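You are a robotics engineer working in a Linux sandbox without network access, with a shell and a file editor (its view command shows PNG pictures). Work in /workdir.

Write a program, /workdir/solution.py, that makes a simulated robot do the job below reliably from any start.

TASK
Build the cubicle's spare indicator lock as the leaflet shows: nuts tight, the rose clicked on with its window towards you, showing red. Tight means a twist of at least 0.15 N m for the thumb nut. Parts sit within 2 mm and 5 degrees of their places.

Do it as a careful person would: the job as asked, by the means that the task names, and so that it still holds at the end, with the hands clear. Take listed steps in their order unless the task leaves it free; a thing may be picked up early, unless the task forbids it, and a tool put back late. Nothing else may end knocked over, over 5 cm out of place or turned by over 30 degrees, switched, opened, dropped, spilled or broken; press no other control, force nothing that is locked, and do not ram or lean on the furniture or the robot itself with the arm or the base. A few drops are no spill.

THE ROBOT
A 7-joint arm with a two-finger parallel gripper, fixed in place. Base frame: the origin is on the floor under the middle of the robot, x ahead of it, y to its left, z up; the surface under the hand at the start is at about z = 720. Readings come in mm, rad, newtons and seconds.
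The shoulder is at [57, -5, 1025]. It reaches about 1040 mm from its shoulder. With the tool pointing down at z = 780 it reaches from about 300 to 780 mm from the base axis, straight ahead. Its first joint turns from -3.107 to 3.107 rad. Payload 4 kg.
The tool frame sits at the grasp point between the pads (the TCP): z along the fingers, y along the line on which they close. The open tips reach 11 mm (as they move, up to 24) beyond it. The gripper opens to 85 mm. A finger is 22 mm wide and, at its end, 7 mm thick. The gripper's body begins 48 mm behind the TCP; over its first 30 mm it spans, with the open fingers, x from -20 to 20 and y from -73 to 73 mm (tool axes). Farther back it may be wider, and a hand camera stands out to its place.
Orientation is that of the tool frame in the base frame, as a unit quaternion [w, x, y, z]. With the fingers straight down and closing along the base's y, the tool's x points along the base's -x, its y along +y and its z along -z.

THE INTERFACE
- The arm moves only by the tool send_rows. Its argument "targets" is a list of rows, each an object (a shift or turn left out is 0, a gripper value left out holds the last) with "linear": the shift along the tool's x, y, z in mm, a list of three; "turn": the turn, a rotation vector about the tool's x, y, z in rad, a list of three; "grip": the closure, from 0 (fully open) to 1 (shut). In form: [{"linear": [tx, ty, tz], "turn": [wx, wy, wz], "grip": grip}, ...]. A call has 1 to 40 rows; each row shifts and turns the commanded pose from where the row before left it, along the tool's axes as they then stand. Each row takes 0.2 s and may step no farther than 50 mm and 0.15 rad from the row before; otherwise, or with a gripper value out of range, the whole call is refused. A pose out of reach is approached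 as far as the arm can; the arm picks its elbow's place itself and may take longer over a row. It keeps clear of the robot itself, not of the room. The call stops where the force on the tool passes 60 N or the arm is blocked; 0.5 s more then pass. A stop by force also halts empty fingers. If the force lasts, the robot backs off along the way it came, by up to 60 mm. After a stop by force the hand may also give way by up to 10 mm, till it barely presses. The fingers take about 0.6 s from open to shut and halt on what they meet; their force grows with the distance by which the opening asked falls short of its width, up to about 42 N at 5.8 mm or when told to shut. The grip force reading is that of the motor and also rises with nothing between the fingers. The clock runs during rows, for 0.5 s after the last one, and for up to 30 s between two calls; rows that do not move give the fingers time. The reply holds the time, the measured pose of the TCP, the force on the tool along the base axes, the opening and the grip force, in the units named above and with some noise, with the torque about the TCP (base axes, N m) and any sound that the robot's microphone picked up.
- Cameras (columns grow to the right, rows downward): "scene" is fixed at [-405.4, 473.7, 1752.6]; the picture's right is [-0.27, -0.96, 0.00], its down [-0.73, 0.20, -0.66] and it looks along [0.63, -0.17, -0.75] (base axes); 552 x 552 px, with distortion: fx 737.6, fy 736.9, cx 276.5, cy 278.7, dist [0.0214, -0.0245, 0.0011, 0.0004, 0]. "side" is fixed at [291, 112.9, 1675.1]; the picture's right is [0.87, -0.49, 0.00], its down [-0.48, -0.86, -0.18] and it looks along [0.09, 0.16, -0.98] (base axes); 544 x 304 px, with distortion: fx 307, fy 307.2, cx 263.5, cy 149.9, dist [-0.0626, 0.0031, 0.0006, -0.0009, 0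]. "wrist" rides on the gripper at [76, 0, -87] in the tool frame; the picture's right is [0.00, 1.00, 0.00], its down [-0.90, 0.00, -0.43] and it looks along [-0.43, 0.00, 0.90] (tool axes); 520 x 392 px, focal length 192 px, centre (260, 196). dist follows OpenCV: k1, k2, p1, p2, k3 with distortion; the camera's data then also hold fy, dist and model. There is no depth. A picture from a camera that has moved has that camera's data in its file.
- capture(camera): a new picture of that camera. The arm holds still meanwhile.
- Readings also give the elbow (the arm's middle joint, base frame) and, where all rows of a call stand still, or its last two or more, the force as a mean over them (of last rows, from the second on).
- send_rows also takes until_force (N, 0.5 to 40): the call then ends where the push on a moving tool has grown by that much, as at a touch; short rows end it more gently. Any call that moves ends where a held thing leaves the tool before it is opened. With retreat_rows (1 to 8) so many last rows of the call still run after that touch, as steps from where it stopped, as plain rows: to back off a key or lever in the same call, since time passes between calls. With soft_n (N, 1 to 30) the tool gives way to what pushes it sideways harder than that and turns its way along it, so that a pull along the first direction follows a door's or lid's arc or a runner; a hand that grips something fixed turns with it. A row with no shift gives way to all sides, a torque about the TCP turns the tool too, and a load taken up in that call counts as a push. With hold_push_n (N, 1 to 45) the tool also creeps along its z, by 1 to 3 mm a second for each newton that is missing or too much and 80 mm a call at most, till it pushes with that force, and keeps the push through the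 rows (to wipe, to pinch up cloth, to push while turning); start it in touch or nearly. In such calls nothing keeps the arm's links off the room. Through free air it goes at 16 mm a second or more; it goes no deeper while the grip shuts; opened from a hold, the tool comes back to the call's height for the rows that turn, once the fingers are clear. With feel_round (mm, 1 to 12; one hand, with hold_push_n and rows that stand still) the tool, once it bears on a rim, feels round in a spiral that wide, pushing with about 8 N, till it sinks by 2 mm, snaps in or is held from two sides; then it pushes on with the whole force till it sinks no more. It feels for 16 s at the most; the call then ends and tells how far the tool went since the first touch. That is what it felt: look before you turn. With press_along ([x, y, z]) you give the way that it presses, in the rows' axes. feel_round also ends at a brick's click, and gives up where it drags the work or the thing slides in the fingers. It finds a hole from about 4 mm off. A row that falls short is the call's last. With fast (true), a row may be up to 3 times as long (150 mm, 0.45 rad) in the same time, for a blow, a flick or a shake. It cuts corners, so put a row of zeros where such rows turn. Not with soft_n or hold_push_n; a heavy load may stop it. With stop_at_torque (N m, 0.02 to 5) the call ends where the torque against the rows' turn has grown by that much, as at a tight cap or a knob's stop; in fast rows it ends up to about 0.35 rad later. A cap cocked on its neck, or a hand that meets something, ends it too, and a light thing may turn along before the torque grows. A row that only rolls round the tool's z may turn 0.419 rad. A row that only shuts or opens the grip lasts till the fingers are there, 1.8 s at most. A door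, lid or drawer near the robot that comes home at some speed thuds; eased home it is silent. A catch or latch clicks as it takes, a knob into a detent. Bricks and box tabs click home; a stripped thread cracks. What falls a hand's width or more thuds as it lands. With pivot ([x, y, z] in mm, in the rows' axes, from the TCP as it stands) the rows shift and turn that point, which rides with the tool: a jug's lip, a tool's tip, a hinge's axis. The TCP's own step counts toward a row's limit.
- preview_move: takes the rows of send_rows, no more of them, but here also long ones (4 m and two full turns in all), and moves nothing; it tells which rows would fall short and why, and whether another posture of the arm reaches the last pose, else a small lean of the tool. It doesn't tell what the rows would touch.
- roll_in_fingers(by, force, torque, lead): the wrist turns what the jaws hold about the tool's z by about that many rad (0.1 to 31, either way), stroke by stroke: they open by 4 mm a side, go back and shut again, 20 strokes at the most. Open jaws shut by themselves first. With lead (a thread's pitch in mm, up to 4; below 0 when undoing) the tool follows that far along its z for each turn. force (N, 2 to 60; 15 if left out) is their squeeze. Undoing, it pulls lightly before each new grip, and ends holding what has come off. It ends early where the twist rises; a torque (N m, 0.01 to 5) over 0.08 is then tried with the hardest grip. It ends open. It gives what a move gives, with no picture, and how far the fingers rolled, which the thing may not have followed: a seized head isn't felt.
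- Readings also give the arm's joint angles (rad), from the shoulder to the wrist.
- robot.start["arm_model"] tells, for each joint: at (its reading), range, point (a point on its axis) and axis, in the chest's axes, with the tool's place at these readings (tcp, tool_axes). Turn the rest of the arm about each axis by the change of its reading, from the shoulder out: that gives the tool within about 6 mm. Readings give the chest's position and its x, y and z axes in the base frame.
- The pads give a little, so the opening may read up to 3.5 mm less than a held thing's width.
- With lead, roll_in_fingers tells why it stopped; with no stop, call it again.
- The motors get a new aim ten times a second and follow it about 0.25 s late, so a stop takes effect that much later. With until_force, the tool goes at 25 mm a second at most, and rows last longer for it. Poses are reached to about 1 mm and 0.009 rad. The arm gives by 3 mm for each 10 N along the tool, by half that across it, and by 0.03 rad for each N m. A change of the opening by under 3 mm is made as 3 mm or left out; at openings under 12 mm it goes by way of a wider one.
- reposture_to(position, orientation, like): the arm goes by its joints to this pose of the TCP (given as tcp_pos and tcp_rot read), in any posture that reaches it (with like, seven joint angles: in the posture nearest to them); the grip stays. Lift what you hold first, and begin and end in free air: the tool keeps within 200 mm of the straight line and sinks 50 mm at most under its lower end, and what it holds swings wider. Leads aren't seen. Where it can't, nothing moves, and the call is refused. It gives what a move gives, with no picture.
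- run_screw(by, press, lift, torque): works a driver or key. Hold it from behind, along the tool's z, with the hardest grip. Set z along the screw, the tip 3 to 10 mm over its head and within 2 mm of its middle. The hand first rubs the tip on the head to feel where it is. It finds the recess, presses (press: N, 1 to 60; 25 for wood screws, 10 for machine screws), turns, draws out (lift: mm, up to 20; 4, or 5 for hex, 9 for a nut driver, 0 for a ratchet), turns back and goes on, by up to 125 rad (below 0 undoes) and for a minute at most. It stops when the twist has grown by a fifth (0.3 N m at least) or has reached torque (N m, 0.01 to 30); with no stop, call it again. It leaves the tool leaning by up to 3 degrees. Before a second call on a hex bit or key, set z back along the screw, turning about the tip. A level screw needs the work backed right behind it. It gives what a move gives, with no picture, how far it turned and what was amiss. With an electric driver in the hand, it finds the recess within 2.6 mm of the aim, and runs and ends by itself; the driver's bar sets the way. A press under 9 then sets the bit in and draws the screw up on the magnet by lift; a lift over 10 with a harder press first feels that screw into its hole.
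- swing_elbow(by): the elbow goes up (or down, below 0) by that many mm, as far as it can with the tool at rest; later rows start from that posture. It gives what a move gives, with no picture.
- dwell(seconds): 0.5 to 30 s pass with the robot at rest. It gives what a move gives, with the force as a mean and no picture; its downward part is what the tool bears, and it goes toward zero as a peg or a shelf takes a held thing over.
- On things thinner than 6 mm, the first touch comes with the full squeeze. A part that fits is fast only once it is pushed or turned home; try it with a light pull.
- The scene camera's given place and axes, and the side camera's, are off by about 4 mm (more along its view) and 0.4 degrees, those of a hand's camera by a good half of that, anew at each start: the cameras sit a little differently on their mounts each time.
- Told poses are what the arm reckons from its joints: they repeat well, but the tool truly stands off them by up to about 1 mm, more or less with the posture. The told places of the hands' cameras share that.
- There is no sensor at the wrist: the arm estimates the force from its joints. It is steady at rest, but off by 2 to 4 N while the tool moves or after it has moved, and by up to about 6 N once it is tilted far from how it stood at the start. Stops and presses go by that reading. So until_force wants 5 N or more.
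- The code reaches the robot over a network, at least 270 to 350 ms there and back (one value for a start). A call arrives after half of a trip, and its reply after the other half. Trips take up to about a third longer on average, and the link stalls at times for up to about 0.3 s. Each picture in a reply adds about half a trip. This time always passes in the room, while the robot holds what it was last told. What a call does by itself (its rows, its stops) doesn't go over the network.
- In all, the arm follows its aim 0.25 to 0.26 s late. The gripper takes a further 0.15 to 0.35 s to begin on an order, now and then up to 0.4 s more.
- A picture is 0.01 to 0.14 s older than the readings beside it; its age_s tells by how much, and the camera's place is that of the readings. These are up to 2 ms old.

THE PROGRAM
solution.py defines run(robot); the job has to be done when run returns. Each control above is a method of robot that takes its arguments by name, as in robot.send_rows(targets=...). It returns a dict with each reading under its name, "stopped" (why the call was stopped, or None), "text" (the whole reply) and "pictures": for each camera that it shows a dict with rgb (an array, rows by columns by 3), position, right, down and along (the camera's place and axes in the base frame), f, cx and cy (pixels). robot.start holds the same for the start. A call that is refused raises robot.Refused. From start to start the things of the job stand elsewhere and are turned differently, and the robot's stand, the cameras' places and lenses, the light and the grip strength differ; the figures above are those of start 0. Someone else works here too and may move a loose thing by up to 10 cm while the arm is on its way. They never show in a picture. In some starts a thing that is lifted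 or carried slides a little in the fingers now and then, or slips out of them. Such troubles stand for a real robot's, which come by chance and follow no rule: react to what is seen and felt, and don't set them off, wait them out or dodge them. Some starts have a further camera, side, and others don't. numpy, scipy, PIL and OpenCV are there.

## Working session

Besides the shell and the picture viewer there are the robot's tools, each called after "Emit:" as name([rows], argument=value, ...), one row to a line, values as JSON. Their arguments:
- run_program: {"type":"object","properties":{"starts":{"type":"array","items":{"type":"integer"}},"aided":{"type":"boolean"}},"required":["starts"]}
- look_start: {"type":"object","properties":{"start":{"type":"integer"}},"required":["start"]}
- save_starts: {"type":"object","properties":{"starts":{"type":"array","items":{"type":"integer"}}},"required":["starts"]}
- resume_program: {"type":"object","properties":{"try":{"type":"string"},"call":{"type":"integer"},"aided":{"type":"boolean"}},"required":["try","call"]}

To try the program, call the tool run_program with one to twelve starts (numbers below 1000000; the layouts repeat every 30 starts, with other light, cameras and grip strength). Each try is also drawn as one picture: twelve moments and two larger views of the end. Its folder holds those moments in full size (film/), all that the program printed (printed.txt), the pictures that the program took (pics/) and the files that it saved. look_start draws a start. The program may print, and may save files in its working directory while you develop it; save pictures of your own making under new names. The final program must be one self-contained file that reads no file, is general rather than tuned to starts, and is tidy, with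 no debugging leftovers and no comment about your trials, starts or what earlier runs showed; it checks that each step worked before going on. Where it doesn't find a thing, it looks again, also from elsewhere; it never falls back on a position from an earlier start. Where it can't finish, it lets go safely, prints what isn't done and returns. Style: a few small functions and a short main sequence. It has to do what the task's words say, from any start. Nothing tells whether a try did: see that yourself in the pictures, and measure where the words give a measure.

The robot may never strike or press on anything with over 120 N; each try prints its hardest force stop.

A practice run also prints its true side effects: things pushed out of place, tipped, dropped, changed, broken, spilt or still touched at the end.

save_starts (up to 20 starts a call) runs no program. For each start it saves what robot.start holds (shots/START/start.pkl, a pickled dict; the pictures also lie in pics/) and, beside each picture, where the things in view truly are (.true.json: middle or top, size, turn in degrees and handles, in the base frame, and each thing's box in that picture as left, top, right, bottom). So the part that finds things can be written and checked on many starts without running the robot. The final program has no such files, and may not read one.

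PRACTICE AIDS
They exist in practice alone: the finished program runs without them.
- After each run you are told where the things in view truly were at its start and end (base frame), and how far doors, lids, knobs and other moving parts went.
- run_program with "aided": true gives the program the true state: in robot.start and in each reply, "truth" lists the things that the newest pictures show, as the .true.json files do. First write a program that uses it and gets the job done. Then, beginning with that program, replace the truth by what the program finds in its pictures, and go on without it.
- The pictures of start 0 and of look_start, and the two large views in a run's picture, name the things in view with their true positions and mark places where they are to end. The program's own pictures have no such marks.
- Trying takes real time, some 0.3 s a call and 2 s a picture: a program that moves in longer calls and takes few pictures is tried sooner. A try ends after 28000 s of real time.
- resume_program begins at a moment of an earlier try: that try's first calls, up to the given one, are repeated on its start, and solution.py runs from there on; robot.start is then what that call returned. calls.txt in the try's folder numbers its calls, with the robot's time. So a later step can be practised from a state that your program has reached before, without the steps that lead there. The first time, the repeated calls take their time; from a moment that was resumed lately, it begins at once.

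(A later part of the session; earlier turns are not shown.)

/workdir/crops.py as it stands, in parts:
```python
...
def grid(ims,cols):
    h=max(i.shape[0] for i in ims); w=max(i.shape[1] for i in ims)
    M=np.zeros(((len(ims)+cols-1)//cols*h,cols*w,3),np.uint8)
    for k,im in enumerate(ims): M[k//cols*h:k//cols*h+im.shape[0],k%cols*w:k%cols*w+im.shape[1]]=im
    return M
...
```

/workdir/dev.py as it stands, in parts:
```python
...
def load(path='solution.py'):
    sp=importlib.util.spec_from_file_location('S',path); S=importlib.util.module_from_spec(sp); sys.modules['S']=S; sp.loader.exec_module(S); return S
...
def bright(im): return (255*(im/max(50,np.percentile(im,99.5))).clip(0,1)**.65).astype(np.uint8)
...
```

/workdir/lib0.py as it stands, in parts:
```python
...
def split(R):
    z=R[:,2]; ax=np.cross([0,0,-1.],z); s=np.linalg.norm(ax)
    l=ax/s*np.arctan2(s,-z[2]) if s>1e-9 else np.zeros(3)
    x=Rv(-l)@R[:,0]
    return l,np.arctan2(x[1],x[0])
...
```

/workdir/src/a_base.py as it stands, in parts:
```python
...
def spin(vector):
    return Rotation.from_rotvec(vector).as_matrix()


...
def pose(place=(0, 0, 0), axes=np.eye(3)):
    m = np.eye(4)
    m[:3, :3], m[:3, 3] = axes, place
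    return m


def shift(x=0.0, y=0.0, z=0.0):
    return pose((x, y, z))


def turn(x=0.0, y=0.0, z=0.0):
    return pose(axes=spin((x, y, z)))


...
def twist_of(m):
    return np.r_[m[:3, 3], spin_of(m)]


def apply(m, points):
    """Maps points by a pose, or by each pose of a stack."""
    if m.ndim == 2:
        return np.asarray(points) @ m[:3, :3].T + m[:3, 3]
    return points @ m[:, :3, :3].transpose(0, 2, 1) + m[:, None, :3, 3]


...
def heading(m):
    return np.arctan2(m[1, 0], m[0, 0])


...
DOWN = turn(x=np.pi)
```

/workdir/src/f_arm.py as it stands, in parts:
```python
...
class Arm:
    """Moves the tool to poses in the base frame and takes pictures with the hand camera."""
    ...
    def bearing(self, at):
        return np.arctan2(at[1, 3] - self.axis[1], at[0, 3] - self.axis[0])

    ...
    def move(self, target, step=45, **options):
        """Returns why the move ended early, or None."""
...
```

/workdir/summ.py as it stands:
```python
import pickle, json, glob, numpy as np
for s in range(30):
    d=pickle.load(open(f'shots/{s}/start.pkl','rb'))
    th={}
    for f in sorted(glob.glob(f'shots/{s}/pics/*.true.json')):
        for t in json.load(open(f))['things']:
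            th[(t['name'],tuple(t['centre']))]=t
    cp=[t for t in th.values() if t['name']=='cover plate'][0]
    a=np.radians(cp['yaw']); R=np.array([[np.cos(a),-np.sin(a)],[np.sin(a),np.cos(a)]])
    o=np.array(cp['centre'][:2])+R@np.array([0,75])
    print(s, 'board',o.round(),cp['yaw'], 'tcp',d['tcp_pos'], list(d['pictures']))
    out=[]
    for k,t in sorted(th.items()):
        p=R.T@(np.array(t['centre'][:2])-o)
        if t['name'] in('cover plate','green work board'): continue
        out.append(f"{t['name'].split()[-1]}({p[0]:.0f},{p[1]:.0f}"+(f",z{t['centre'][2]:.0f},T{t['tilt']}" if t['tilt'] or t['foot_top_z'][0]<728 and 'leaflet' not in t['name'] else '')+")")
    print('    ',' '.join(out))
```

```bash
cd /workdir; python summ.py; ls shots/0/pics; cat shots/0/pics/*scene*.true.json | head -c 3000
```

```text
0 board [421. 371.] -45.0 tcp [476.2, 68.9, 1041.3] ['scene', 'wrist', 'side']
     block(122,80) hub(-243,-105) disc(180,-141,z729,T0) bar(-129,19) nut(132,-40) nut(245,-91) rose(194,-11)
1 board [527. 477.] -45.0 tcp [283.2, 422.6, 1030.3] ['scene', 'wrist', 'side']
     block(-116,-89) hub(-250,-43) case(-1,50) disc(187,-38) bar(-185,40) nut(170,-127) nut(235,-33) rose(218,83)
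2 board [527. 336.] -45.0 tcp [484.2, -96.4, 1078.3] ['scene', 'wrist', 'side']
     block(-207,-94) hub(-105,-114) disc(8,-139,z729,T0) bar(-148,-50) nut(67,-19) nut(220,-8) rose(274,-129,z734,T19)
3 board [527. 336.] -45.0 tcp [412.8, 325.8, 1000.4] ['scene', 'wrist', 'side']
     block(-206,-146,z732,T22) hub(-267,-153,z727,T98) case(0,49) leaflet(-11,238) disc(235,-13) bar(-150,37) nut(-136,-150,z730,T90) nut(78,-133) rose(127,94)
4 board [421. 371.] -45.0 tcp [360.7, 286.0, 1031.9] ['scene', 'wrist', 'side']
     block(-253,69) hub(-211,-81) case(-1,50) leaflet(23,238) disc(104,-97) bar(-159,-15) nut(185,-98) nut(273,-141,z731,T42) rose(228,8)
5 board [456. 336.] -45.0 tcp [410.5, 269.3, 1071.6] ['scene', 'wrist', 'side']
     block(88,-75) hub(-228,-16) case(0,49) leaflet(-124,242) disc(146,-72) bar(-168,29) nut(230,-104) nut(202,-22) rose(161,46)
6 board [421. 371.] -45.0 tcp [543.1, -12.3, 1004.1] ['scene', 'wrist', 'side']
     block(-151,-95) hub(12,-153,z727,T97) disc(100,-128) bar(-144,47) nut(-192,-128) nut(101,-63) rose(146,97)
7 board [597. 336.] -45.0 tcp [267.1, 374.1, 1000.0] ['scene', 'wrist', 'side']
     block(-238,-13) hub(-115,69) case(1,50) disc(-110,-98) bar(-167,-20) nut(119,-132) nut(159,-35) rose(242,-129)
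8 board [510. -85.] -90.0 tcp [539.8, -138.2, 968.5] ['scene', 'wrist', 'side']
     block(-208,-27) hub(29,-136) case(0,50) leaflet(0,235) disc(-136,-91) bar(-154,48) nut(163,-148,z730,T90) nut(180,71) rose(235,-12)
9 board [562. 230.] -45.0 tcp [483.7, 247.4, 1038.6] ['scene', 'wrist', 'side']
     block(-267,-84) hub(-162,-128) case(0,49) leaflet(9,242) disc(150,66) bar(-192,-7) nut(-110,-73) nut(113,-1) rose(244,-30)
10 board [491. 301.] -45.0 tcp [375.4, 264.9, 1022.5] ['scene', 'wrist', 'side']
     block(-269,28) hub(-177,-59) case(1,50) leaflet(0,235) disc(-173,93) bar(-185,40) nut(93,-107) nut(120,-47) rose(176,-22)
11 board [456. 407.] -45.0 tcp [192.4, 435.3, 1033.9] ['scene', 'wrist', 'side']
     block(-99,-144,z732,T24) hub(-288,-154,z734,T96) case(0,49) disc(153,-25) bar(-145,39) nut(239,-110) nut(120,90) rose(189,93)
12 board [491. 371.] -45.0 tcp [378.2, 249.3, 981.4] ['scene', 'wrist', 'side']
     block(123,-129) hub(-235,13) case(0,51) leaflet(88,235) disc(261,-149,z729,T35) bar(-165,59) nut(-100,-59) nut(168,-100) rose(189,36)
13 board [527. 195.] -45.0 tcp [486.5, -215.9, 1000.1] ['scene', 'wrist', 'side']
     block(-117,-125) hub(-258,-22) disc(129,74) bar(-165,12) nut(94,-118) nut(250,-89) rose(205,82)
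14 board [527. 336.] -45.0 tcp [102.5, 449.3, 1034.2] ['scene', 'wrist', 'side']
     block(-225,6) hub(-195,82) disc(233,-134) bar(-161,6) nut(180,-105) nut(153,73) rose(218,11)
15 board [527. 477.] -45.0 tcp [454.8, 8.7, 1027.0] ['scene', 'wrist', 'side']
     block(-185,108) hub(-194,-124) disc(169,-22) bar(-167,6) nut(99,-37) nut(165,-86) rose(261,-134)
16 board [527. 195.] -45.0 tcp [204.9, 412.1, 995.3] ['scene', 'wrist', 'side']
     block(-252,-17) hub(-206,-127) disc(255,117) bar(-155,29) nut(105,-74) nut(136,95) rose(228,20)
17 board [527. 336.] -45.0 tcp [543.4, 7.9, 981.6] ['scene', 'wrist', 'side']
     block(-67,-141,z733,T28) hub(-252,-107) case(0,49) disc(126,14,z738,T34) bar(-170,3) nut(95,-115) nut(240,-86) rose(209,-14)
18 board [456. 407.] -45.0 tcp [354.7, 292.6, 1074.8] ['scene', 'wrist', 'side']
     block(-268,-76) hub(-182,104) case(0,49) disc(192,39) bar(-199,51) nut(209,-13) nut(149,108) rose(189,-88)
19 board [527. 265.] -45.0 tcp [451.3, 88.0, 1028.7] ['scene', 'wrist', 'side']
     block(121,-22) hub(-266,17) case(-1,50) disc(127,-127) bar(-150,47) nut(75,-141,z731,T42) nut(263,-141,z731,T39) rose(204,-86)
20 board [385. 336.] -45.0 tcp [118.1, 444.2, 1060.1] ['scene', 'wrist', 'side']
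     block(-301,-25,z726,T0) hub(-241,-149,z729,T47) case(1,50) disc(281,-134) bar(-131,3) nut(88,-142,z731,T47) nut(166,-74) rose(148,3)
21 board [527. 407.] -45.0 tcp [-1.4, 459.6, 1013.6] ['scene', 'wrist', 'side']
     block(-245,-81) hub(-286,-26) disc(-153,-92) bar(-152,18) nut(92,-96) nut(96,-54) rose(240,64)
22 board [597. 407.] -45.0 tcp [474.1, 18.9, 1011.6] ['scene', 'wrist', 'side']
     block(-262,-65) hub(-216,-119) disc(237,-96) bar(-173,-26) nut(99,-51) nut(144,-31) rose(141,80)
23 board [421. 301.] -45.0 tcp [490.3, 234.7, 989.3] ['scene', 'wrist', 'side']
     block(-157,95) hub(-267,-76) case(0,49) leaflet(0,235) disc(229,-133) bar(-135,-15) nut(138,-124) nut(156,86) rose(252,49)
24 board [421. 371.] -45.0 tcp [439.6, 135.4, 1034.0] ['scene', 'wrist', 'side']
     block(-264,-63) hub(-206,-152,z729,T47) case(-1,50) disc(132,83) bar(-151,34) nut(125,-22) nut(243,-72) rose(175,-87)
25 board [491. 371.] -45.0 tcp [457.4, -49.8, 1078.4] ['scene', 'wrist', 'side']
     block(-262,-35) hub(-149,-66) disc(218,45) bar(-144,16) nut(102,-21) nut(227,110) rose(248,-19)
26 board [562. 301.] -45.0 tcp [300.4, 364.0, 992.3] ['scene', 'wrist', 'side']
     block(-103,-96) hub(-142,-156,z727,T100) case(0,49) disc(124,-5,z738,T34) bar(-185,40) nut(95,-73) nut(62,-17) rose(230,8)
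27 board [527. 336.] -45.0 tcp [541.6, -45.3, 1009.4] ['scene', 'wrist', 'side']
     block(-262,-51) hub(-243,56) disc(120,34) bar(-168,28) nut(264,-134) nut(252,-65) rose(199,71)
28 board [597. 265.] -45.0 tcp [512.7, -182.9, 996.7] ['scene', 'wrist', 'side']
     block(-257,54) hub(-185,-73) disc(217,-122) bar(-185,40) nut(135,-114) nut(148,76) rose(205,4)
29 board [456. 336.] -45.0 tcp [519.5, 61.6, 991.3] ['scene', 'wrist', 'side']
     block(-171,-100) hub(-252,-56) case(0,49) disc(164,-127) bar(-185,40) nut(-93,-102) nut(169,28) rose(202,85)
000_scene.json
000_scene.png
000_scene.true.json
000_side.json
000_side.png
000_side.true.json
000_wrist.json
000_wrist.png
000_wrist.true.json
{"time_s": 0.0, "things": [{"name": "click block", "centre": [564.0, 341.0, 735.0], "size": [18.0, 30.0, 13.0], "yaw": -56.0, "tilt": 0, "foot_top_z": [729.0, 742.0], "box": [196, 238, 212, 253]}, {"name": "crank hub", "centre": [175.0, 469.0, 738.0], "size": [30.0, 18.0, 19.0], "yaw": 157.0, "tilt": 0, "foot_top_z": [729.0, 748.0], "box": [172, 424, 184, 445]}, {"name": "sliding latch bar", "centre": [343.0, 476.0, 736.0], "size": [82.0, 20.0, 14.0], "yaw": -115.0, "tilt": 0, "foot_top_z": [729.0, 742.0], "box": [129, 341, 179, 361]}, {"name": "cover plate", "centre": [368.0, 318.0, 739.0], "size": [130.0, 56.0, 5.0], "yaw": -45.0, "tilt": 0, "foot_top_z": [737.0, 742.0], "box": [208, 288, 274, 353]}, {"name": "red and blue indicator disc", "centre": [448.0, 144.0, 729.0], "size": [34.0, 34.0, 18.0], "yaw": 164.0, "tilt": 0, "foot_top_z": [720.0, 738.0], "box": [313, 259, 332, 276]}, {"name": "thumb nut", "centre": [486.0, 249.0, 735.0], "size": [20.0, 21.0, 12.0], "yaw": -132.0, "tilt": 0, "foot_top_z": [729.0, 741.0], "box": [257, 258, 268, 271]}, {"name": "thumb nut", "centre": [530.0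, 133.0, 735.0], "size": [20.0, 21.0, 12.0], "yaw": -64.0, "tilt": 0, "foot_top_z": [729.0, 741.0], "box": [309, 230, 320, 241]}, {"name": "window rose", "centre": [550.0, 226.0, 736.0], "size": [48.0, 48.0, 14.0], "yaw": 126.0, "tilt": 0, "foot_top_z": [729.0, 743.0], "box": [252, 227, 277, 250]}, {"name": "green work board", "centre": [421.0, 371.0, 730.0], "size": [580.0, 270.0, 21.0], "yaw": -45.0, "tilt": 0, "foot_top_z": [720.0, 741.0], "box": [39, 187, 344, 473]}]}
```

View /workdir/start0/pics/000_scene.png

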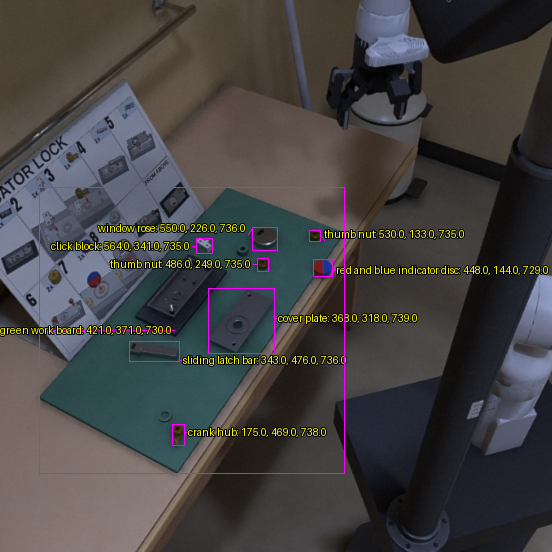

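View /workdir/start0/pics/000_wrist.png

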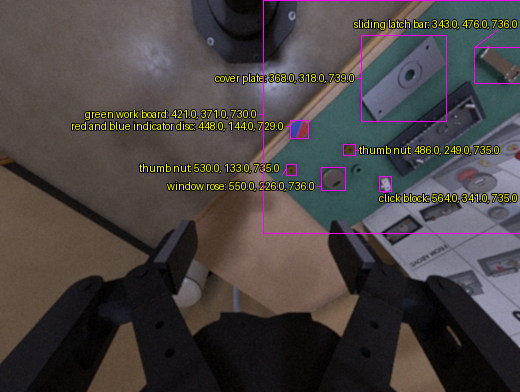

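```bash
cd /workdir; df -h . | tail -1; python - <<'E'
import pickle, numpy as np, json
d=pickle.load(open('shots/0/start.pkl','rb'))
print(d.keys()); print(json.dumps(d['arm_model']))
for k,p in d['pictures'].items(): print(k,{a:(b if a!='rgb' else b.shape) for a,b in p.items()})
import glob
R=[]
for s in range(30):
    d=pickle.load(open(f'shots/{s}/start.pkl','rb'))
    th={}
    for f in sorted(glob.glob(f'shots/{s}/pics/*.true.json')):
        for t in json.load(open(f))['things']: th[(t['name'],tuple(t['centre']))]=t
    ax=np.add(d['chest position'],d['arm_model']['point'][1])
    print(s,ax.round(),d['joint angles'],[(t['name'].split()[-1],int(np.hypot(*(t['centre'][:2]-ax[:2])))) for t in th.values() if np.hypot(*(t['centre'][:2]-ax[:2]))>705 and 'leaflet' not in t['name']])
E
tail -30 runs/009_start23/printed.txt | cut -c1-400
```

```text
/dev/vda        252G  1.7G   80G   3% /
dict_keys(['stopped', 'text', 'time', 'tcp_pos', 'tcp_rot', 'force', 'moment', 'finger_gap', 'finger_force', 'joint angles', 'elbow', 'chest position', 'chest axes', 'pictures', 'arm_model'])
{"at": [-0.54542, 0.49061, -1.10619, 1.5146, 0.4407, 1.40848, 2.55813], "range": [[-3.05433, 3.05433], [-2.19911, 2.19911], [-3.05433, 3.05433], [0.03491, 2.53073], [-3.05433, 3.05433], [-2.04204, 2.04204], [-3.05433, 3.05433]], "point": [[60.0, 0.0, -128.4], [57.2, -4.6, 0.0], [138.7, -61.5, 185.6], [220.6, -107.9, 373.8], [389.3, 10.7, 342.9], [476.4, 68.6, 325.8], [476.3, 68.8, 158.3]], "axis": [[0.0, 0.0, 1.0], [0.5187, 0.8549, 0.0], [-0.4029, 0.2444, -0.882], [-0.4417, 0.7921, 0.4213], [-0.823, -0.5447, 0.1613], [-0.5519, 0.8339, 0.0003], [-0.0001, -0.0004, 1.0]], "slides": [false, false, false, false, false, false, false], "tcp": [476.3, 68.8, 16.3], "tool_axes": [[-1.0, -0.0011, -0.0001], [-0.0011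, 1.0, 0.0004], [0.0001, 0.0004, -1.0]]}
scene {'position': array([-405.4,  473.7, 1752.6]), 'right': array([-0.2661, -0.9639,  0.    ]), 'down': array([-0.7268,  0.2007, -0.6569]), 'along': array([ 0.6332, -0.1748, -0.754 ]), 'f': 737.6, 'cx': 276.5, 'cy': 278.7, 'fy': 736.9, 'dist': array([ 0.0214, -0.0245,  0.0011,  0.0004,  0.    ]), 'model': 'radial', 'age_s': 0.118, 'rgb': (552, 552, 3)}
wrist {'position': array([ 401. ,   67.8, 1127.7]), 'right': array([-4.0e-04,  1.0e+00,  1.4e-03]), 'down': array([ 9.023e-01, -2.000e-04,  4.313e-01]), 'along': array([ 0.4313,  0.0014, -0.9023]), 'f': 192.2, 'cx': 260.0, 'cy': 196.0, 'age_s': 0.043, 'rgb': (392, 520, 3)}
side {'position': array([ 291. ,  112.9, 1675.1]), 'right': array([ 0.8702, -0.4926,  0.    ]), 'down': array([-0.4843, -0.8555, -0.1832]), 'along': array([ 0.0903,  0.1594, -0.9831]), 'f': 307.0, 'cx': 263.5, 'cy': 149.9, 'fy': 307.2, 'dist': array([-0.0626,  0.0031,  0.0006, -0.0009,  0.    ]), 'model': 'radial', 'age_s': 0.103, 'rgb': (304, 544, 3)}
0 [  57.   -5. 1025.] [-0.545, 0.49, -1.107, 1.515, 0.442, 1.408, 2.559] []
1 [  65.   -2. 1025.] [1.15, 0.417, 0.106, 1.379, -0.044, 1.347, 2.098] [('bar', 732), ('rose', 776), ('case', 715)]
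2 [  61.   -5. 1025.] [0.129, 0.311, 0.504, 1.412, -0.15, 1.459, -2.77] []
3 [  63.   -4. 1025.] [0.649, 0.45, -0.143, 1.431, 0.065, 1.265, 2.342] []
4 [  63.   -4. 1025.] [0.686, 0.276, -0.093, 1.583, 0.026, 1.283, 2.358] []
5 [  63.   -5. 1025.] [0.541, 0.323, -0.161, 1.389, 0.051, 1.431, 2.442] []
6 [  57.   -5. 1025.] [-0.56, 0.62, -0.944, 1.391, 0.499, 1.379, 2.756] []
7 [  65.   -3. 1025.] [1.052, 0.326, -0.014, 1.616, 0.005, 1.199, 2.075] []
8 [  61.   -6. 1025.] [0.175, 0.588, 0.768, 1.447, -0.414, 1.276, -2.513] []
9 [  62.   -5. 1025.] [0.265, 0.483, -0.435, 1.293, 0.201, 1.405, 2.454] []
10 [  63.   -5. 1025.] [0.529, 0.284, -0.22, 1.609, 0.065, 1.257, 2.381] []
11 [  65.   -2. 1025.] [1.25, 0.365, -0.033, 1.447, 0.012, 1.33, 1.857] []
12 [  62.   -5. 1025.] [0.483, 0.305, -0.232, 1.723, 0.077, 1.122, 2.403] []
13 [  60.   -5. 1025.] [-0.079, 0.475, 0.618, 1.461, -0.279, 1.293, -2.423] []
14 [  65.   -0. 1025.] [1.447, 0.356, -0.038, 1.457, 0.014, 1.328, 1.656] []
15 [  64.    3. 1025.] [2.217, -0.764, 1.454, 1.684, 0.759, 1.569, 2.33] [('block', 794)]
16 [  65.   -2. 1025.] [1.171, 0.351, -0.082, 1.597, 0.031, 1.192, 1.883] [('disc', 731)]
17 [  57.   -4. 1025.] [-0.538, 0.658, -0.979, 1.438, 0.548, 1.335, 2.669] []
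18 [  64.   -4. 1025.] [0.726, 0.253, -0.07, 1.473, 0.016, 1.415, 2.346] []
19 [  57.   -5. 1025.] [-0.538, 0.447, -1.114, 1.609, 0.41, 1.344, 2.512] []
20 [ 6.500e+01 -1.000e+00  1.025e+03] [1.429, 0.335, -0.012, 1.403, 0.003, 1.403, 1.7] []
21 [  65.    0. 1025.] [1.649, 0.4, -0.077, 1.463, 0.031, 1.281, 1.414] [('rose', 732)]
22 [  56.   -4. 1025.] [-0.775, 0.759, -1.527, 1.607, 0.761, 1.513, 2.354] [('rose', 787)]
23 [  61.   -5. 1025.] [0.148, 0.543, -0.576, 1.407, 0.298, 1.279, 2.398] []
24 [  58.   -5. 1025.] [-0.391, 0.428, -1.07, 1.592, 0.384, 1.351, 2.416] []
25 [  64.    3. 1025.] [2.101, -0.764, 1.372, 1.538, 0.757, 1.731, 2.487] [('nut', 723)]
26 [  65.   -3. 1025.] [0.979, 0.351, -0.007, 1.604, 0.002, 1.185, 2.155] []
27 [  62.   -5. 1025.] [0.374, 0.51, 0.766, 1.422, -0.354, 1.347, -2.737] []
28 [  60.   -5. 1025.] [0.054, 0.52, 0.719, 1.435, -0.346, 1.312, -2.456] [('nut', 729)]
29 [  58.   -5. 1025.] [-0.408, 0.56, -0.88, 1.492, 0.438, 1.293, 2.623] []
  truth [([446.0, 346.0, 761.0], -44.0, 0)]
  seen [-0.12, 0.23, -0.39, 0.07, -0.39, 1.12] 0.61
rose fit [0.68, 0.06, -1.12, -0.01, 0.23, 0.04] 0.54
  settle [[1.2, 0.7], [-0.6, -0.2], [-0.0, 0.2]]
  at [-0.3, -0.06, -0.64, -0.11, -0.02, 0.1]
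  gap 47.5 33.6 [0.13, -0.06, -0.0, 0.0, 0.0, -0.0] [-0.3, -1.4, -0.5]
  held [-0.06, -0.02, 0.2, -0.08, 0.51, -0.01] free [0.23, 0.01, 0.56, -0.01, 0.24, 0.19] 0.56 y 0.1
  held [0.04, -0.04, 0.01, -0.22, -0.4, 0.17] free [0.1, -0.05, 0.07, -0.32, -0.5, 0.32] 0.6 y 0.13
  settle [[0.0, 0.7], [-0.2, -0.9], [-0.1, -0.2]]
   !call 281 send_rows 777.8 [445.9, 346.5, 783.8] 47.5 stopped in row 9: the force on the tool changed by as much as was asked; the commanded pose now lies on the ro
  down [-0.36, 0.12, 1.61, -0.04, 0.03, 0.15] [-0.8, -1.9, 0.8] stopped in row 9: the force on the tool 
   !call 282 send_rows 787.1 [445.6, 346.1, 781.9] 47.5 stopped in row 3: it sank and bears again, or is held from two sides; the commanded pose is now the measured o
  feel [-0.32, 0.09, -0.29, 1.04, 0.1, -0.21] time: 787.1
tcp_pos: [445.6, 346.1, 781.9]
tcp_rot: [-0.01, 0.922, -0.387, 0.004]
force: [-0.2, -0.9, -0.7]
mean force: [-1.26, -1.71, 8.49]
moment: [0.23, 0.04, -0.02]
finger_gap: 47.5
finger_force: 33.7
joint angles: [0.864, 0.791, 0.22, 1.614, -0.236, 0.74, -1.33]
elbow: [259.0, 223.9, 1319.9]
joints allow a turn about the tool's z of: [2.269, -5.411]
the tool went since the first touch: [-0.5, -0.4, -1.8]
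chest position: [-0.1, 0.2, 1024.7]
chest axes: [[1.0, 0.0, 0.0], [0.0, 1.0, 0.0], [0.0, 0.0, 1.0]]
heard: snap
stopped in row 3: it sank and bears again, or is held from two sides; the commanded pose is now the measured one
  truth [([446.0, 346.0, 766.0], -45.0, 0)]
  seen [-0.19, 0.06, 0.91, 0.37, 0.45, -0.09] 0.54
```

```bash
cd /workdir; cat > t4.py <<'E'
from dev import *
import json,glob
S=load()
def flatten(picture,frame,half,step):
    u,v=np.meshgrid(np.arange(-half[0],half[0]+.01,step),np.arange(-half[1],half[1]+.01,step))
    ray=S.apply(frame,np.stack([u,v,0*u],-1))-picture['position']
    depth=ray@picture['along']
    uv=np.stack([ray@picture['right'],ray@picture['down']],-1)/depth.clip(1)[...,None]
    k=picture.get('dist',np.zeros(5)); r=(uv**2).sum(-1,keepdims=True).clip(max=2)
    uv=uv*(1+k[0]*r+k[1]*r*r)*picture['f']+(picture['cx']-.5,picture['cy']-.5)
    return cv2.remap(picture['rgb'],uv.astype(np.float32),None,cv2.INTER_LINEAR)
ims=[]
for s in range(30):
    d=pickle.load(open(f'shots/{s}/start.pkl','rb'))
    im=flatten(d['pictures']['scene'],S.shift(450,150,729),(600,750),5)
    f=cv2.GaussianBlur(im.astype(np.float32),(0,0),1)+8
    g=np.log(f[...,1]/f[...,0]); g2=np.log(f[...,1]/f[...,2])
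    ims.append(np.hstack([bright(im[...,::-1]),(np.dstack([g2,g,g])*300+100).clip(0,255).astype(np.uint8)]))
cv2.imwrite('v/a.png',cv2.resize(grid(ims,5),None,fx=.62,fy=.62,interpolation=cv2.INTER_AREA))
E
python t4.py
```

```text
(no output)
```

View /workdir/v/a.png

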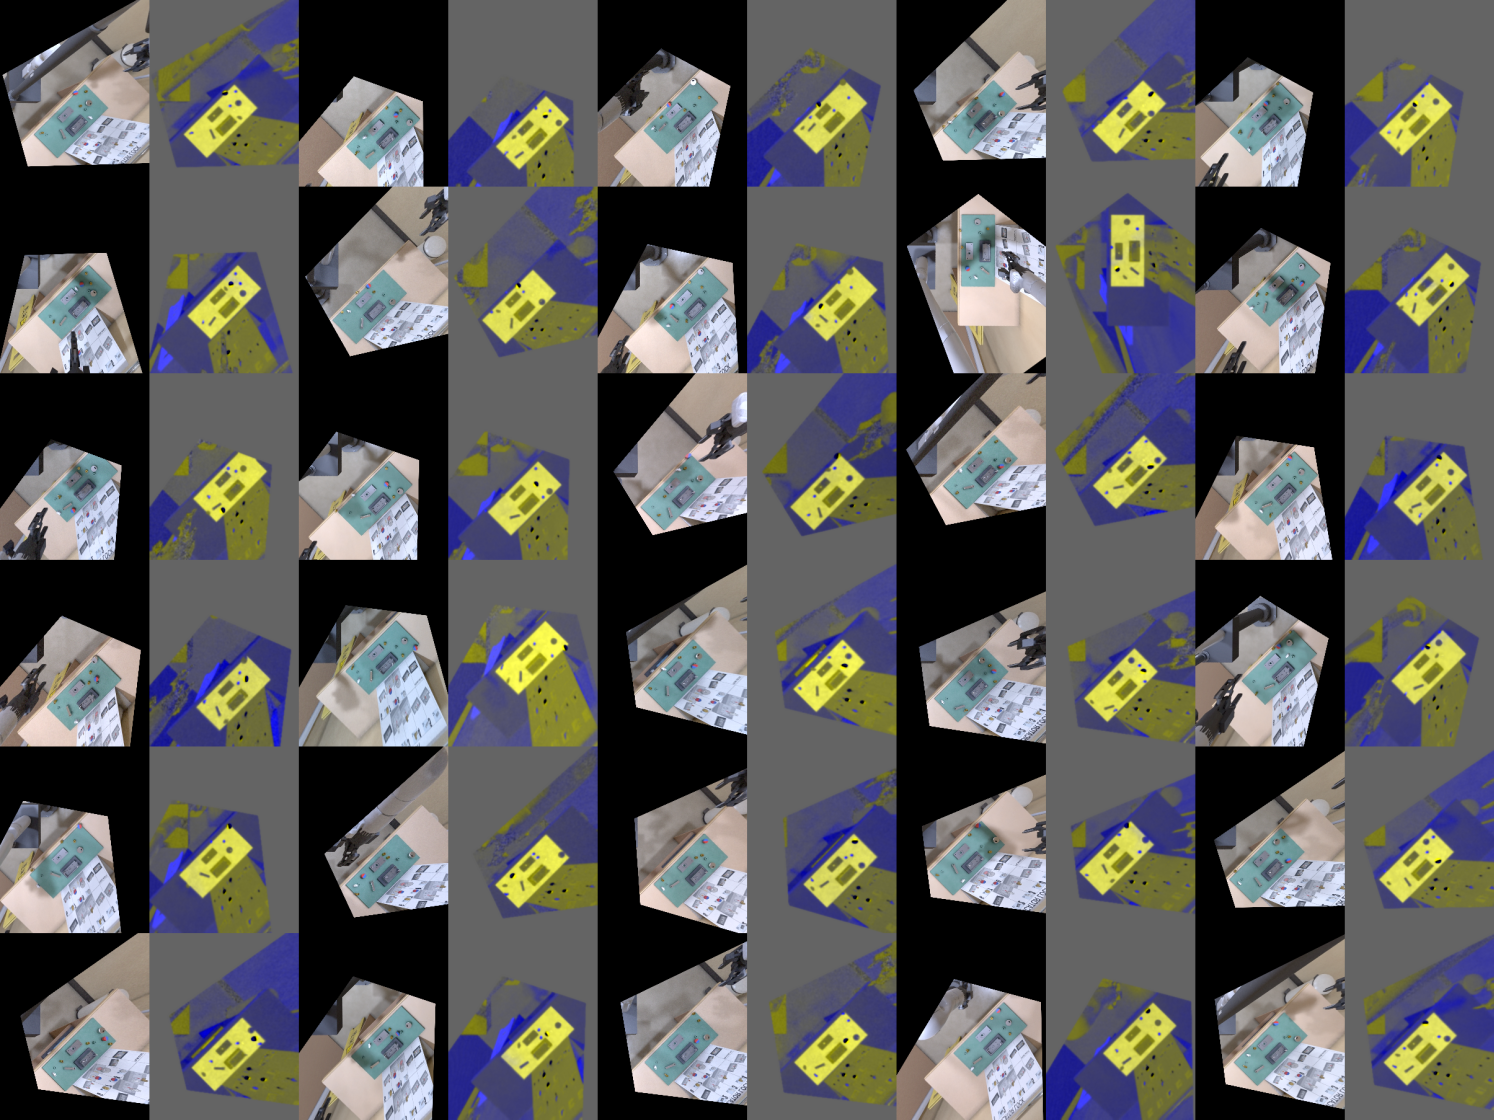

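```bash
cd /workdir; cat > t4.py <<'E'
from dev import *
import json,glob
S=load(); from numpy.linalg import norm
def flatten(picture,frame,half,step):
    u,v=np.meshgrid(np.arange(-half[0],half[0]+.01,step),np.arange(-half[1],half[1]+.01,step))
    ray=S.apply(frame,np.stack([u,v,0*u],-1))-picture['position']
    depth=ray@picture['along']
    uv=np.stack([ray@picture['right'],ray@picture['down']],-1)/depth.clip(1)[...,None]
    k=picture.get('dist',np.zeros(5)); r=(uv**2).sum(-1,keepdims=True).clip(max=2)
    uv=uv*(1+k[0]*r+k[1]*r*r)*picture['f']+(picture['cx']-.5,picture['cy']-.5)
    return cv2.remap(picture['rgb'],uv.astype(np.float32),None,cv2.INTER_LINEAR)
def board_in(picture,z=729):
    f=np.log(cv2.GaussianBlur(flatten(picture,S.shift(z=z),(1200,1200),3).astype(np.float32),(0,0),1)+8)
    green=((f[...,1]-f[...,0]>.2)&(f[...,1]-f[...,2]>-.15)).astype(np.uint8)
    green=cv2.morphologyEx(green,cv2.MORPH_OPEN,np.ones((5,5)))
    cs=cv2.findContours(green,cv2.RETR_EXTERNAL,cv2.CHAIN_APPROX_SIMPLE)[0]
    if not cs: return None
    c,size,a=cv2.minAreaRect(max(cs,key=cv2.contourArea))
    return np.array(c)*3-1200,np.sort(size)*3,(a+90*(size[0]<size[1])+90)%180-90
for s in range(30):
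    d=pickle.load(open(f'shots/{s}/start.pkl','rb'))
    cp=[t for f in sorted(glob.glob(f'shots/{s}/pics/*.true.json')) for t in json.load(open(f))['things'] if 'board' in t['name']][0]
    print(s,cp['centre'][2],cp['size'],end=' ')
    for k in('scene','side'):
        if k in d['pictures']:
            c,size,a=board_in(d['pictures'][k]); print((c-cp['centre'][:2]).round(),size.round(),round(a-cp['yaw'],1),end=' | ')
    print()
E
python t4.py
```

```text
0 730.0 [580.0, 270.0, 21.0] [2. 5.] [269. 574.] 0.4 | [ 4. -3.] [265. 573.] 0.0 | 
1 730.0 [580.0, 270.0, 21.0] [ 2. -7.] [267. 575.] 0.0 | [-8. -1.] [269. 575.] 0.0 | Traceback (most recent call last):
  File "/workdir/t4.py", line 22, in <module>
    cp=[t for f in sorted(glob.glob(f'shots/{s}/pics/*.true.json')) for t in json.load(open(f))['things'] if 'board' in t['name']][0]
       ~~~~~~~~~~~~~~~~~~~~~~~~~~~~~~~~~~~~~~~~~~~~~~~~~~~~~~~~~~~~~~~~~~~~~~~~~~~~~~~~~~~~~~~~~~~~~~~~~~~~~~~~~~~~~~~~~~~~~~~~~~~^^^
IndexError: list index out of range
```

```bash
cd /workdir; sed -i "s/if 'board' in t\['name'\]\]\[0\]/if 'cover' in t['name']][0]; a=np.radians(cp['yaw']); cp['centre'][0]-=75*np.sin(a); cp['centre'][1]+=75*np.cos(a)/" t4.py; python t4.py
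```

```text
0 739.0 [130.0, 56.0, 5.0] [2. 5.] [269. 574.] 0.4 | [ 4. -3.] [265. 573.] 0.0 | 
1 739.0 [130.0, 56.0, 5.0] [ 2. -7.] [267. 575.] 0.0 | [-8. -2.] [269. 575.] 0.0 | 
2 739.0 [130.0, 56.0, 5.0] [-9.  4.] [267. 579.] 0.0 | [2. 1.] [269. 573.] 0.0 | 
3 739.0 [130.0, 56.0, 5.0] [-5.  6.] [267. 573.] 0.0 | [-1. -1.] [267. 575.] 0.0 | 
4 739.0 [130.0, 56.0, 5.0] [ -1. -11.] [266. 574.] 0.3 | [0. 2.] [263. 573.] 0.0 | 
5 739.0 [130.0, 56.0, 5.0] [-4. -6.] [268. 576.] -0.2 | [-1. -1.] [265. 573.] 0.0 | 
6 739.0 [130.0, 56.0, 5.0] [-0. -4.] [269. 577.] 0.0 | [ 126. -126.] [223. 272.] 90.0 | 
7 739.0 [130.0, 56.0, 5.0] [3. 8.] [272. 581.] -0.4 | [-2.  2.] [263. 566.] 0.0 | 
8 739.0 [130.0, 56.0, 5.0] [-2. -0.] [267. 573.] 0.0 | [  0. 109.] [264. 366.] 0.0 | 
9 739.0 [130.0, 56.0, 5.0] [-6. -1.] [265. 577.] 0.0 | [-1. -1.] [265. 571.] 0.0 | 
10 739.0 [130.0, 56.0, 5.0] [ 8. -3.] [267. 577.] 0.0 | [-3.  6.] [267. 575.] 0.0 | 
11 739.0 [130.0, 56.0, 5.0] [7. 1.] [269. 575.] 0.0 | [-0. -1.] [265. 575.] -0.4 | 
12 739.0 [130.0, 56.0, 5.0] [ 5. -8.] [270. 582.] -0.4 | [1. 8.] [274. 579.] 0.0 | 
13 739.0 [130.0, 56.0, 5.0] [-1.  1.] [267. 577.] 0.0 | [-3.  2.] [269. 573.] 0.0 | 
14 739.0 [130.0, 56.0, 5.0] [11. -6.] [269. 571.] 0.0 | [-4.  1.] [265. 569.] 0.0 | 
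15 739.0 [130.0, 56.0, 5.0] [-1. -2.] [267. 581.] 0.0 | [-1.  4.] [267. 573.] 0.0 | 
16 739.0 [130.0, 56.0, 5.0] [-5. -6.] [269. 577.] -0.2 | [-1. -5.] [267. 573.] 0.0 | 
17 739.0 [130.0, 56.0, 5.0] [-16.  -3.] [265. 562.] 0.0 | [-5.  3.] [267. 573.] 0.0 | 
18 739.0 [130.0, 56.0, 5.0] [-3.  1.] [267. 573.] 0.0 | [-2.  4.] [265. 575.] 0.0 | 
19 739.0 [130.0, 56.0, 5.0] [-2.  1.] [271. 582.] 0.5 | [ 2. -1.] [265. 571.] 0.0 | 
20 739.0 [130.0, 56.0, 5.0] [-1. -9.] [267. 581.] 0.0 | [3. 3.] [265. 575.] 0.0 | 
21 739.0 [130.0, 56.0, 5.0] [-1. -1.] [269. 577.] 0.0 | [ 2. -4.] [267. 573.] 0.0 | 
22 739.0 [130.0, 56.0, 5.0] [ 2. -7.] [267. 575.] 0.0 | [-4.  0.] [265. 573.] 0.0 | 
23 739.0 [130.0, 56.0, 5.0] [-3. -2.] [271. 581.] 0.3 | [ 94. -93.] [267. 299.] 0.0 | 
24 739.0 [130.0, 56.0, 5.0] [  6. -10.] [269. 581.] 0.0 | [2. 1.] [267. 573.] 0.0 | 
25 739.0 [130.0, 56.0, 5.0] [-6.  5.] [268. 575.] 0.3 | [0. 8.] [267. 571.] 0.0 | 
26 739.0 [130.0, 56.0, 5.0] [  7. -18.] [267. 575.] 0.0 | [-2. -0.] [267. 575.] 0.0 | 
27 739.0 [130.0, 56.0, 5.0] [-3. -5.] [267. 575.] 0.0 | [ 2. -4.] [267. 571.] 0.0 | 
28 739.0 [130.0, 56.0, 5.0] [ 7. -9.] [267. 573.] 0.0 | [-2.  5.] [265. 571.] 0.0 | 
29 739.0 [130.0, 56.0, 5.0] [ 1. -2.] [265. 569.] 0.0 | [-20.  19.] [267. 526.] 0.0 | 
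```

```bash
cd /workdir; cat > exp2.py <<'E'
import pickle
LOG=[]
def f6(m): 
    t=twist_of(m); return np.r_[t[:3].round(2),np.degrees(t[3:]).round(2)].tolist()
class Spy:
    def __init__(s,r): s.r=r; s.start=r.start; s.n=0
    def __getattr__(s,k):
        def f(**kw):
            r=getattr(s.r,k)(**kw); s.n+=1; s.last=r
            if r.get('stopped'): print('   !call',s.n,k,r.get('time'),r.get('tcp_pos'),r.get('finger_gap'),r['stopped'][:160])
            return r
        return f
def look(arm,tag):
    v=arm.look(); r=arm.robot.last
    arm.truth=r.get('truth'); LOG.append(dict(tag=tag,pic=r['pictures']['wrist'],reading={k:x for k,x in arm.reading.items() if k not in('pictures','truth')},truth=arm.truth))
    return v
def up(m,z): return shift(z=z-m[2,3])@m
def reaches(arm,t): return norm((t@shift(z=-309.5))[:3,3]-(*arm.axis,arm.shoulder_height))<720
def viewpoint(arm,at,yaw,height,lean=0):
    b=arm.bearing(at)
    for out in np.arange(0,.8,.05):
        t=pose(at[:3,3],spin(out*np.array([np.sin(b),-np.cos(b),0])))@turn(z=yaw)@turn(y=lean)@shift(.2*height-76,0,height-87)@DOWN
        if reaches(arm,t): return t
def run(robot):
    robot=Spy(robot); arm=Arm(robot); truth=robot.start['truth']
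    cp=[t for t in truth if t['name']=='cover plate'][0]
    B=pose([*cp['centre'][:2],729])@turn(z=np.radians(cp['yaw']))@shift(y=75); a=heading(B)
    try:
        arm.move(viewpoint(arm,B@shift(y=-25),a+np.pi/2,360)); look(arm,'high'); truth=arm.truth
        for u in (-240,-80,80,240): arm.move(viewpoint(arm,B@shift(u,-20),a,190)); look(arm,'sv')
        for u in (240,80,-80,-240): arm.move(viewpoint(arm,B@shift(u,-20),a+np.pi,190)); look(arm,'sv')
        cover=B@shift(0,-75,8)
        for yaw,lean in ((np.pi,.5),(np.pi,0),(-2.2,.0),(-1.1,0),(0,0)):
            arm.move(cover@shift(0,0,55)@turn(x=lean)@turn(z=yaw)@DOWN@shift(x=-30)); look(arm,'cal')
        for yaw in (0,np.pi):
            arm.move(viewpoint(arm,B@shift(0,50,20),a+yaw,145)); look(arm,'case')
        for t in truth:
            if 'board' in t['name'] or 'leaflet' in t['name'] or not(t['tilt'] or t['foot_top_z'][0]<728): continue
            for yaw,lean in ((np.pi,-.35),(np.pi/2,0),(0,-.35)):
                arm.move(viewpoint(arm,pose(t['centre']),a+yaw,155,0)); look(arm,'odd '+t['name'])
    finally: pickle.dump(LOG,open('log.pkl','wb'))
E
cat src/a_base.py src/b_shape.py src/c_parts.py src/d_vision.py src/f_arm.py exp2.py > solution.py
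```

```text
(no output)
```

Emit:
run_program(starts=[3,20], aided=true)

```text
start 3: the program ran to its end; ended at 88 s after 50 calls; force stops 0; side effects: none; picture: runs/010_start3/film.png
truly, at the start (base frame, mm): click block middle [278.0, 378.0, 732.0], turned -68.0 degrees; crank hub middle [230.0, 416.0, 727.0], turned 102.0 degrees; sliding latch bar middle [447.0, 468.0, 736.0], turned 118.0 degrees; cover plate middle [474.0, 283.0, 739.0], turned -45.0 degrees; red and blue indicator disc middle [684.0, 161.0, 738.0], turned -55.0 degrees; thumb nut middle [325.0, 326.0, 730.0], turned 131.0 degrees; thumb nut middle [488.0, 187.0, 735.0], turned -13.0 degrees; window rose middle [683.0, 313.0, 736.0], turned -134.0 degrees; green work board middle [527.0, 336.0, 730.0], turned -45.0 degrees; lock case middle [562.0, 371.0, 750.0], turned -45.0 degrees; lock leaflet middle [688.0, 512.0, 853.0], turned -46.0 degrees
truly, at the end (base frame, mm): click block middle [278.0, 378.0, 732.0], turned -68.0 degrees; crank hub middle [230.0, 416.0, 727.0], turned 102.0 degrees; sliding latch bar middle [447.0, 468.0, 736.0], turned 118.0 degrees; cover plate middle [474.0, 283.0, 739.0], turned -45.0 degrees; red and blue indicator disc middle [684.0, 161.0, 738.0], turned -55.0 degrees; thumb nut middle [325.0, 326.0, 730.0], turned 131.0 degrees; thumb nut middle [488.0, 187.0, 735.0], turned -13.0 degrees; window rose middle [683.0, 313.0, 736.0], turned -134.0 degrees; green work board middle [527.0, 336.0, 730.0], turned -45.0 degrees; lock case middle [562.0, 371.0, 750.0], turned -45.0 degrees; lock leaflet middle [688.0, 512.0, 853.0], turned -46.0 degrees

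start 20: the program ran to its end; ended at 93 s after 50 calls; force stops 0; side effects: none; picture: runs/010_start20/film.png
truly, at the start (base frame, mm): click block middle [155.0, 531.0, 726.0], turned 133.0 degrees; crank hub middle [109.0, 401.0, 729.0], turned -9.0 degrees; sliding latch bar middle [295.0, 431.0, 736.0], turned 20.0 degrees; cover plate middle [332.0, 283.0, 739.0], turned -45.0 degrees; red and blue indicator disc middle [489.0, 43.0, 738.0], turned 79.0 degrees; thumb nut middle [347.0, 173.0, 731.0], turned 115.0 degrees; thumb nut middle [450.0, 166.0, 735.0], turned 89.0 degrees; window rose middle [492.0, 233.0, 736.0], turned 78.0 degrees; green work board middle [385.0, 336.0, 730.0], turned -45.0 degrees; lock case middle [421.0, 371.0, 750.0], turned -45.0 degrees
truly, at the end (base frame, mm): click block middle [155.0, 531.0, 726.0], turned 133.0 degrees; crank hub middle [109.0, 401.0, 729.0], turned -9.0 degrees; sliding latch bar middle [295.0, 431.0, 736.0], turned 20.0 degrees; cover plate middle [332.0, 283.0, 739.0], turned -45.0 degrees; red and blue indicator disc middle [489.0, 43.0, 738.0], turned 79.0 degrees; thumb nut middle [347.0, 173.0, 731.0], turned 115.0 degrees; thumb nut middle [450.0, 166.0, 735.0], turned 89.0 degrees; window rose middle [492.0, 233.0, 736.0], turned 78.0 degrees; green work board middle [385.0, 336.0, 730.0], turned -45.0 degrees; lock case middle [421.0, 371.0, 750.0], turned -45.0 degrees; lock leaflet middle [551.0, 502.0, 853.0], turned -45.0 degrees
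```

```bash
cd /workdir; cat runs/010_start3/printed.txt runs/010_start20/printed.txt; python - <<'E'
from dev import *
log=pickle.load(open('runs/010_start3/log.pkl','rb'))
cv2.imwrite('v/a.png',grid([bright(r['pic']['rgb'][:260,:,::-1]) for r in log[:9]],3))
E
```

```text
(no output)
```

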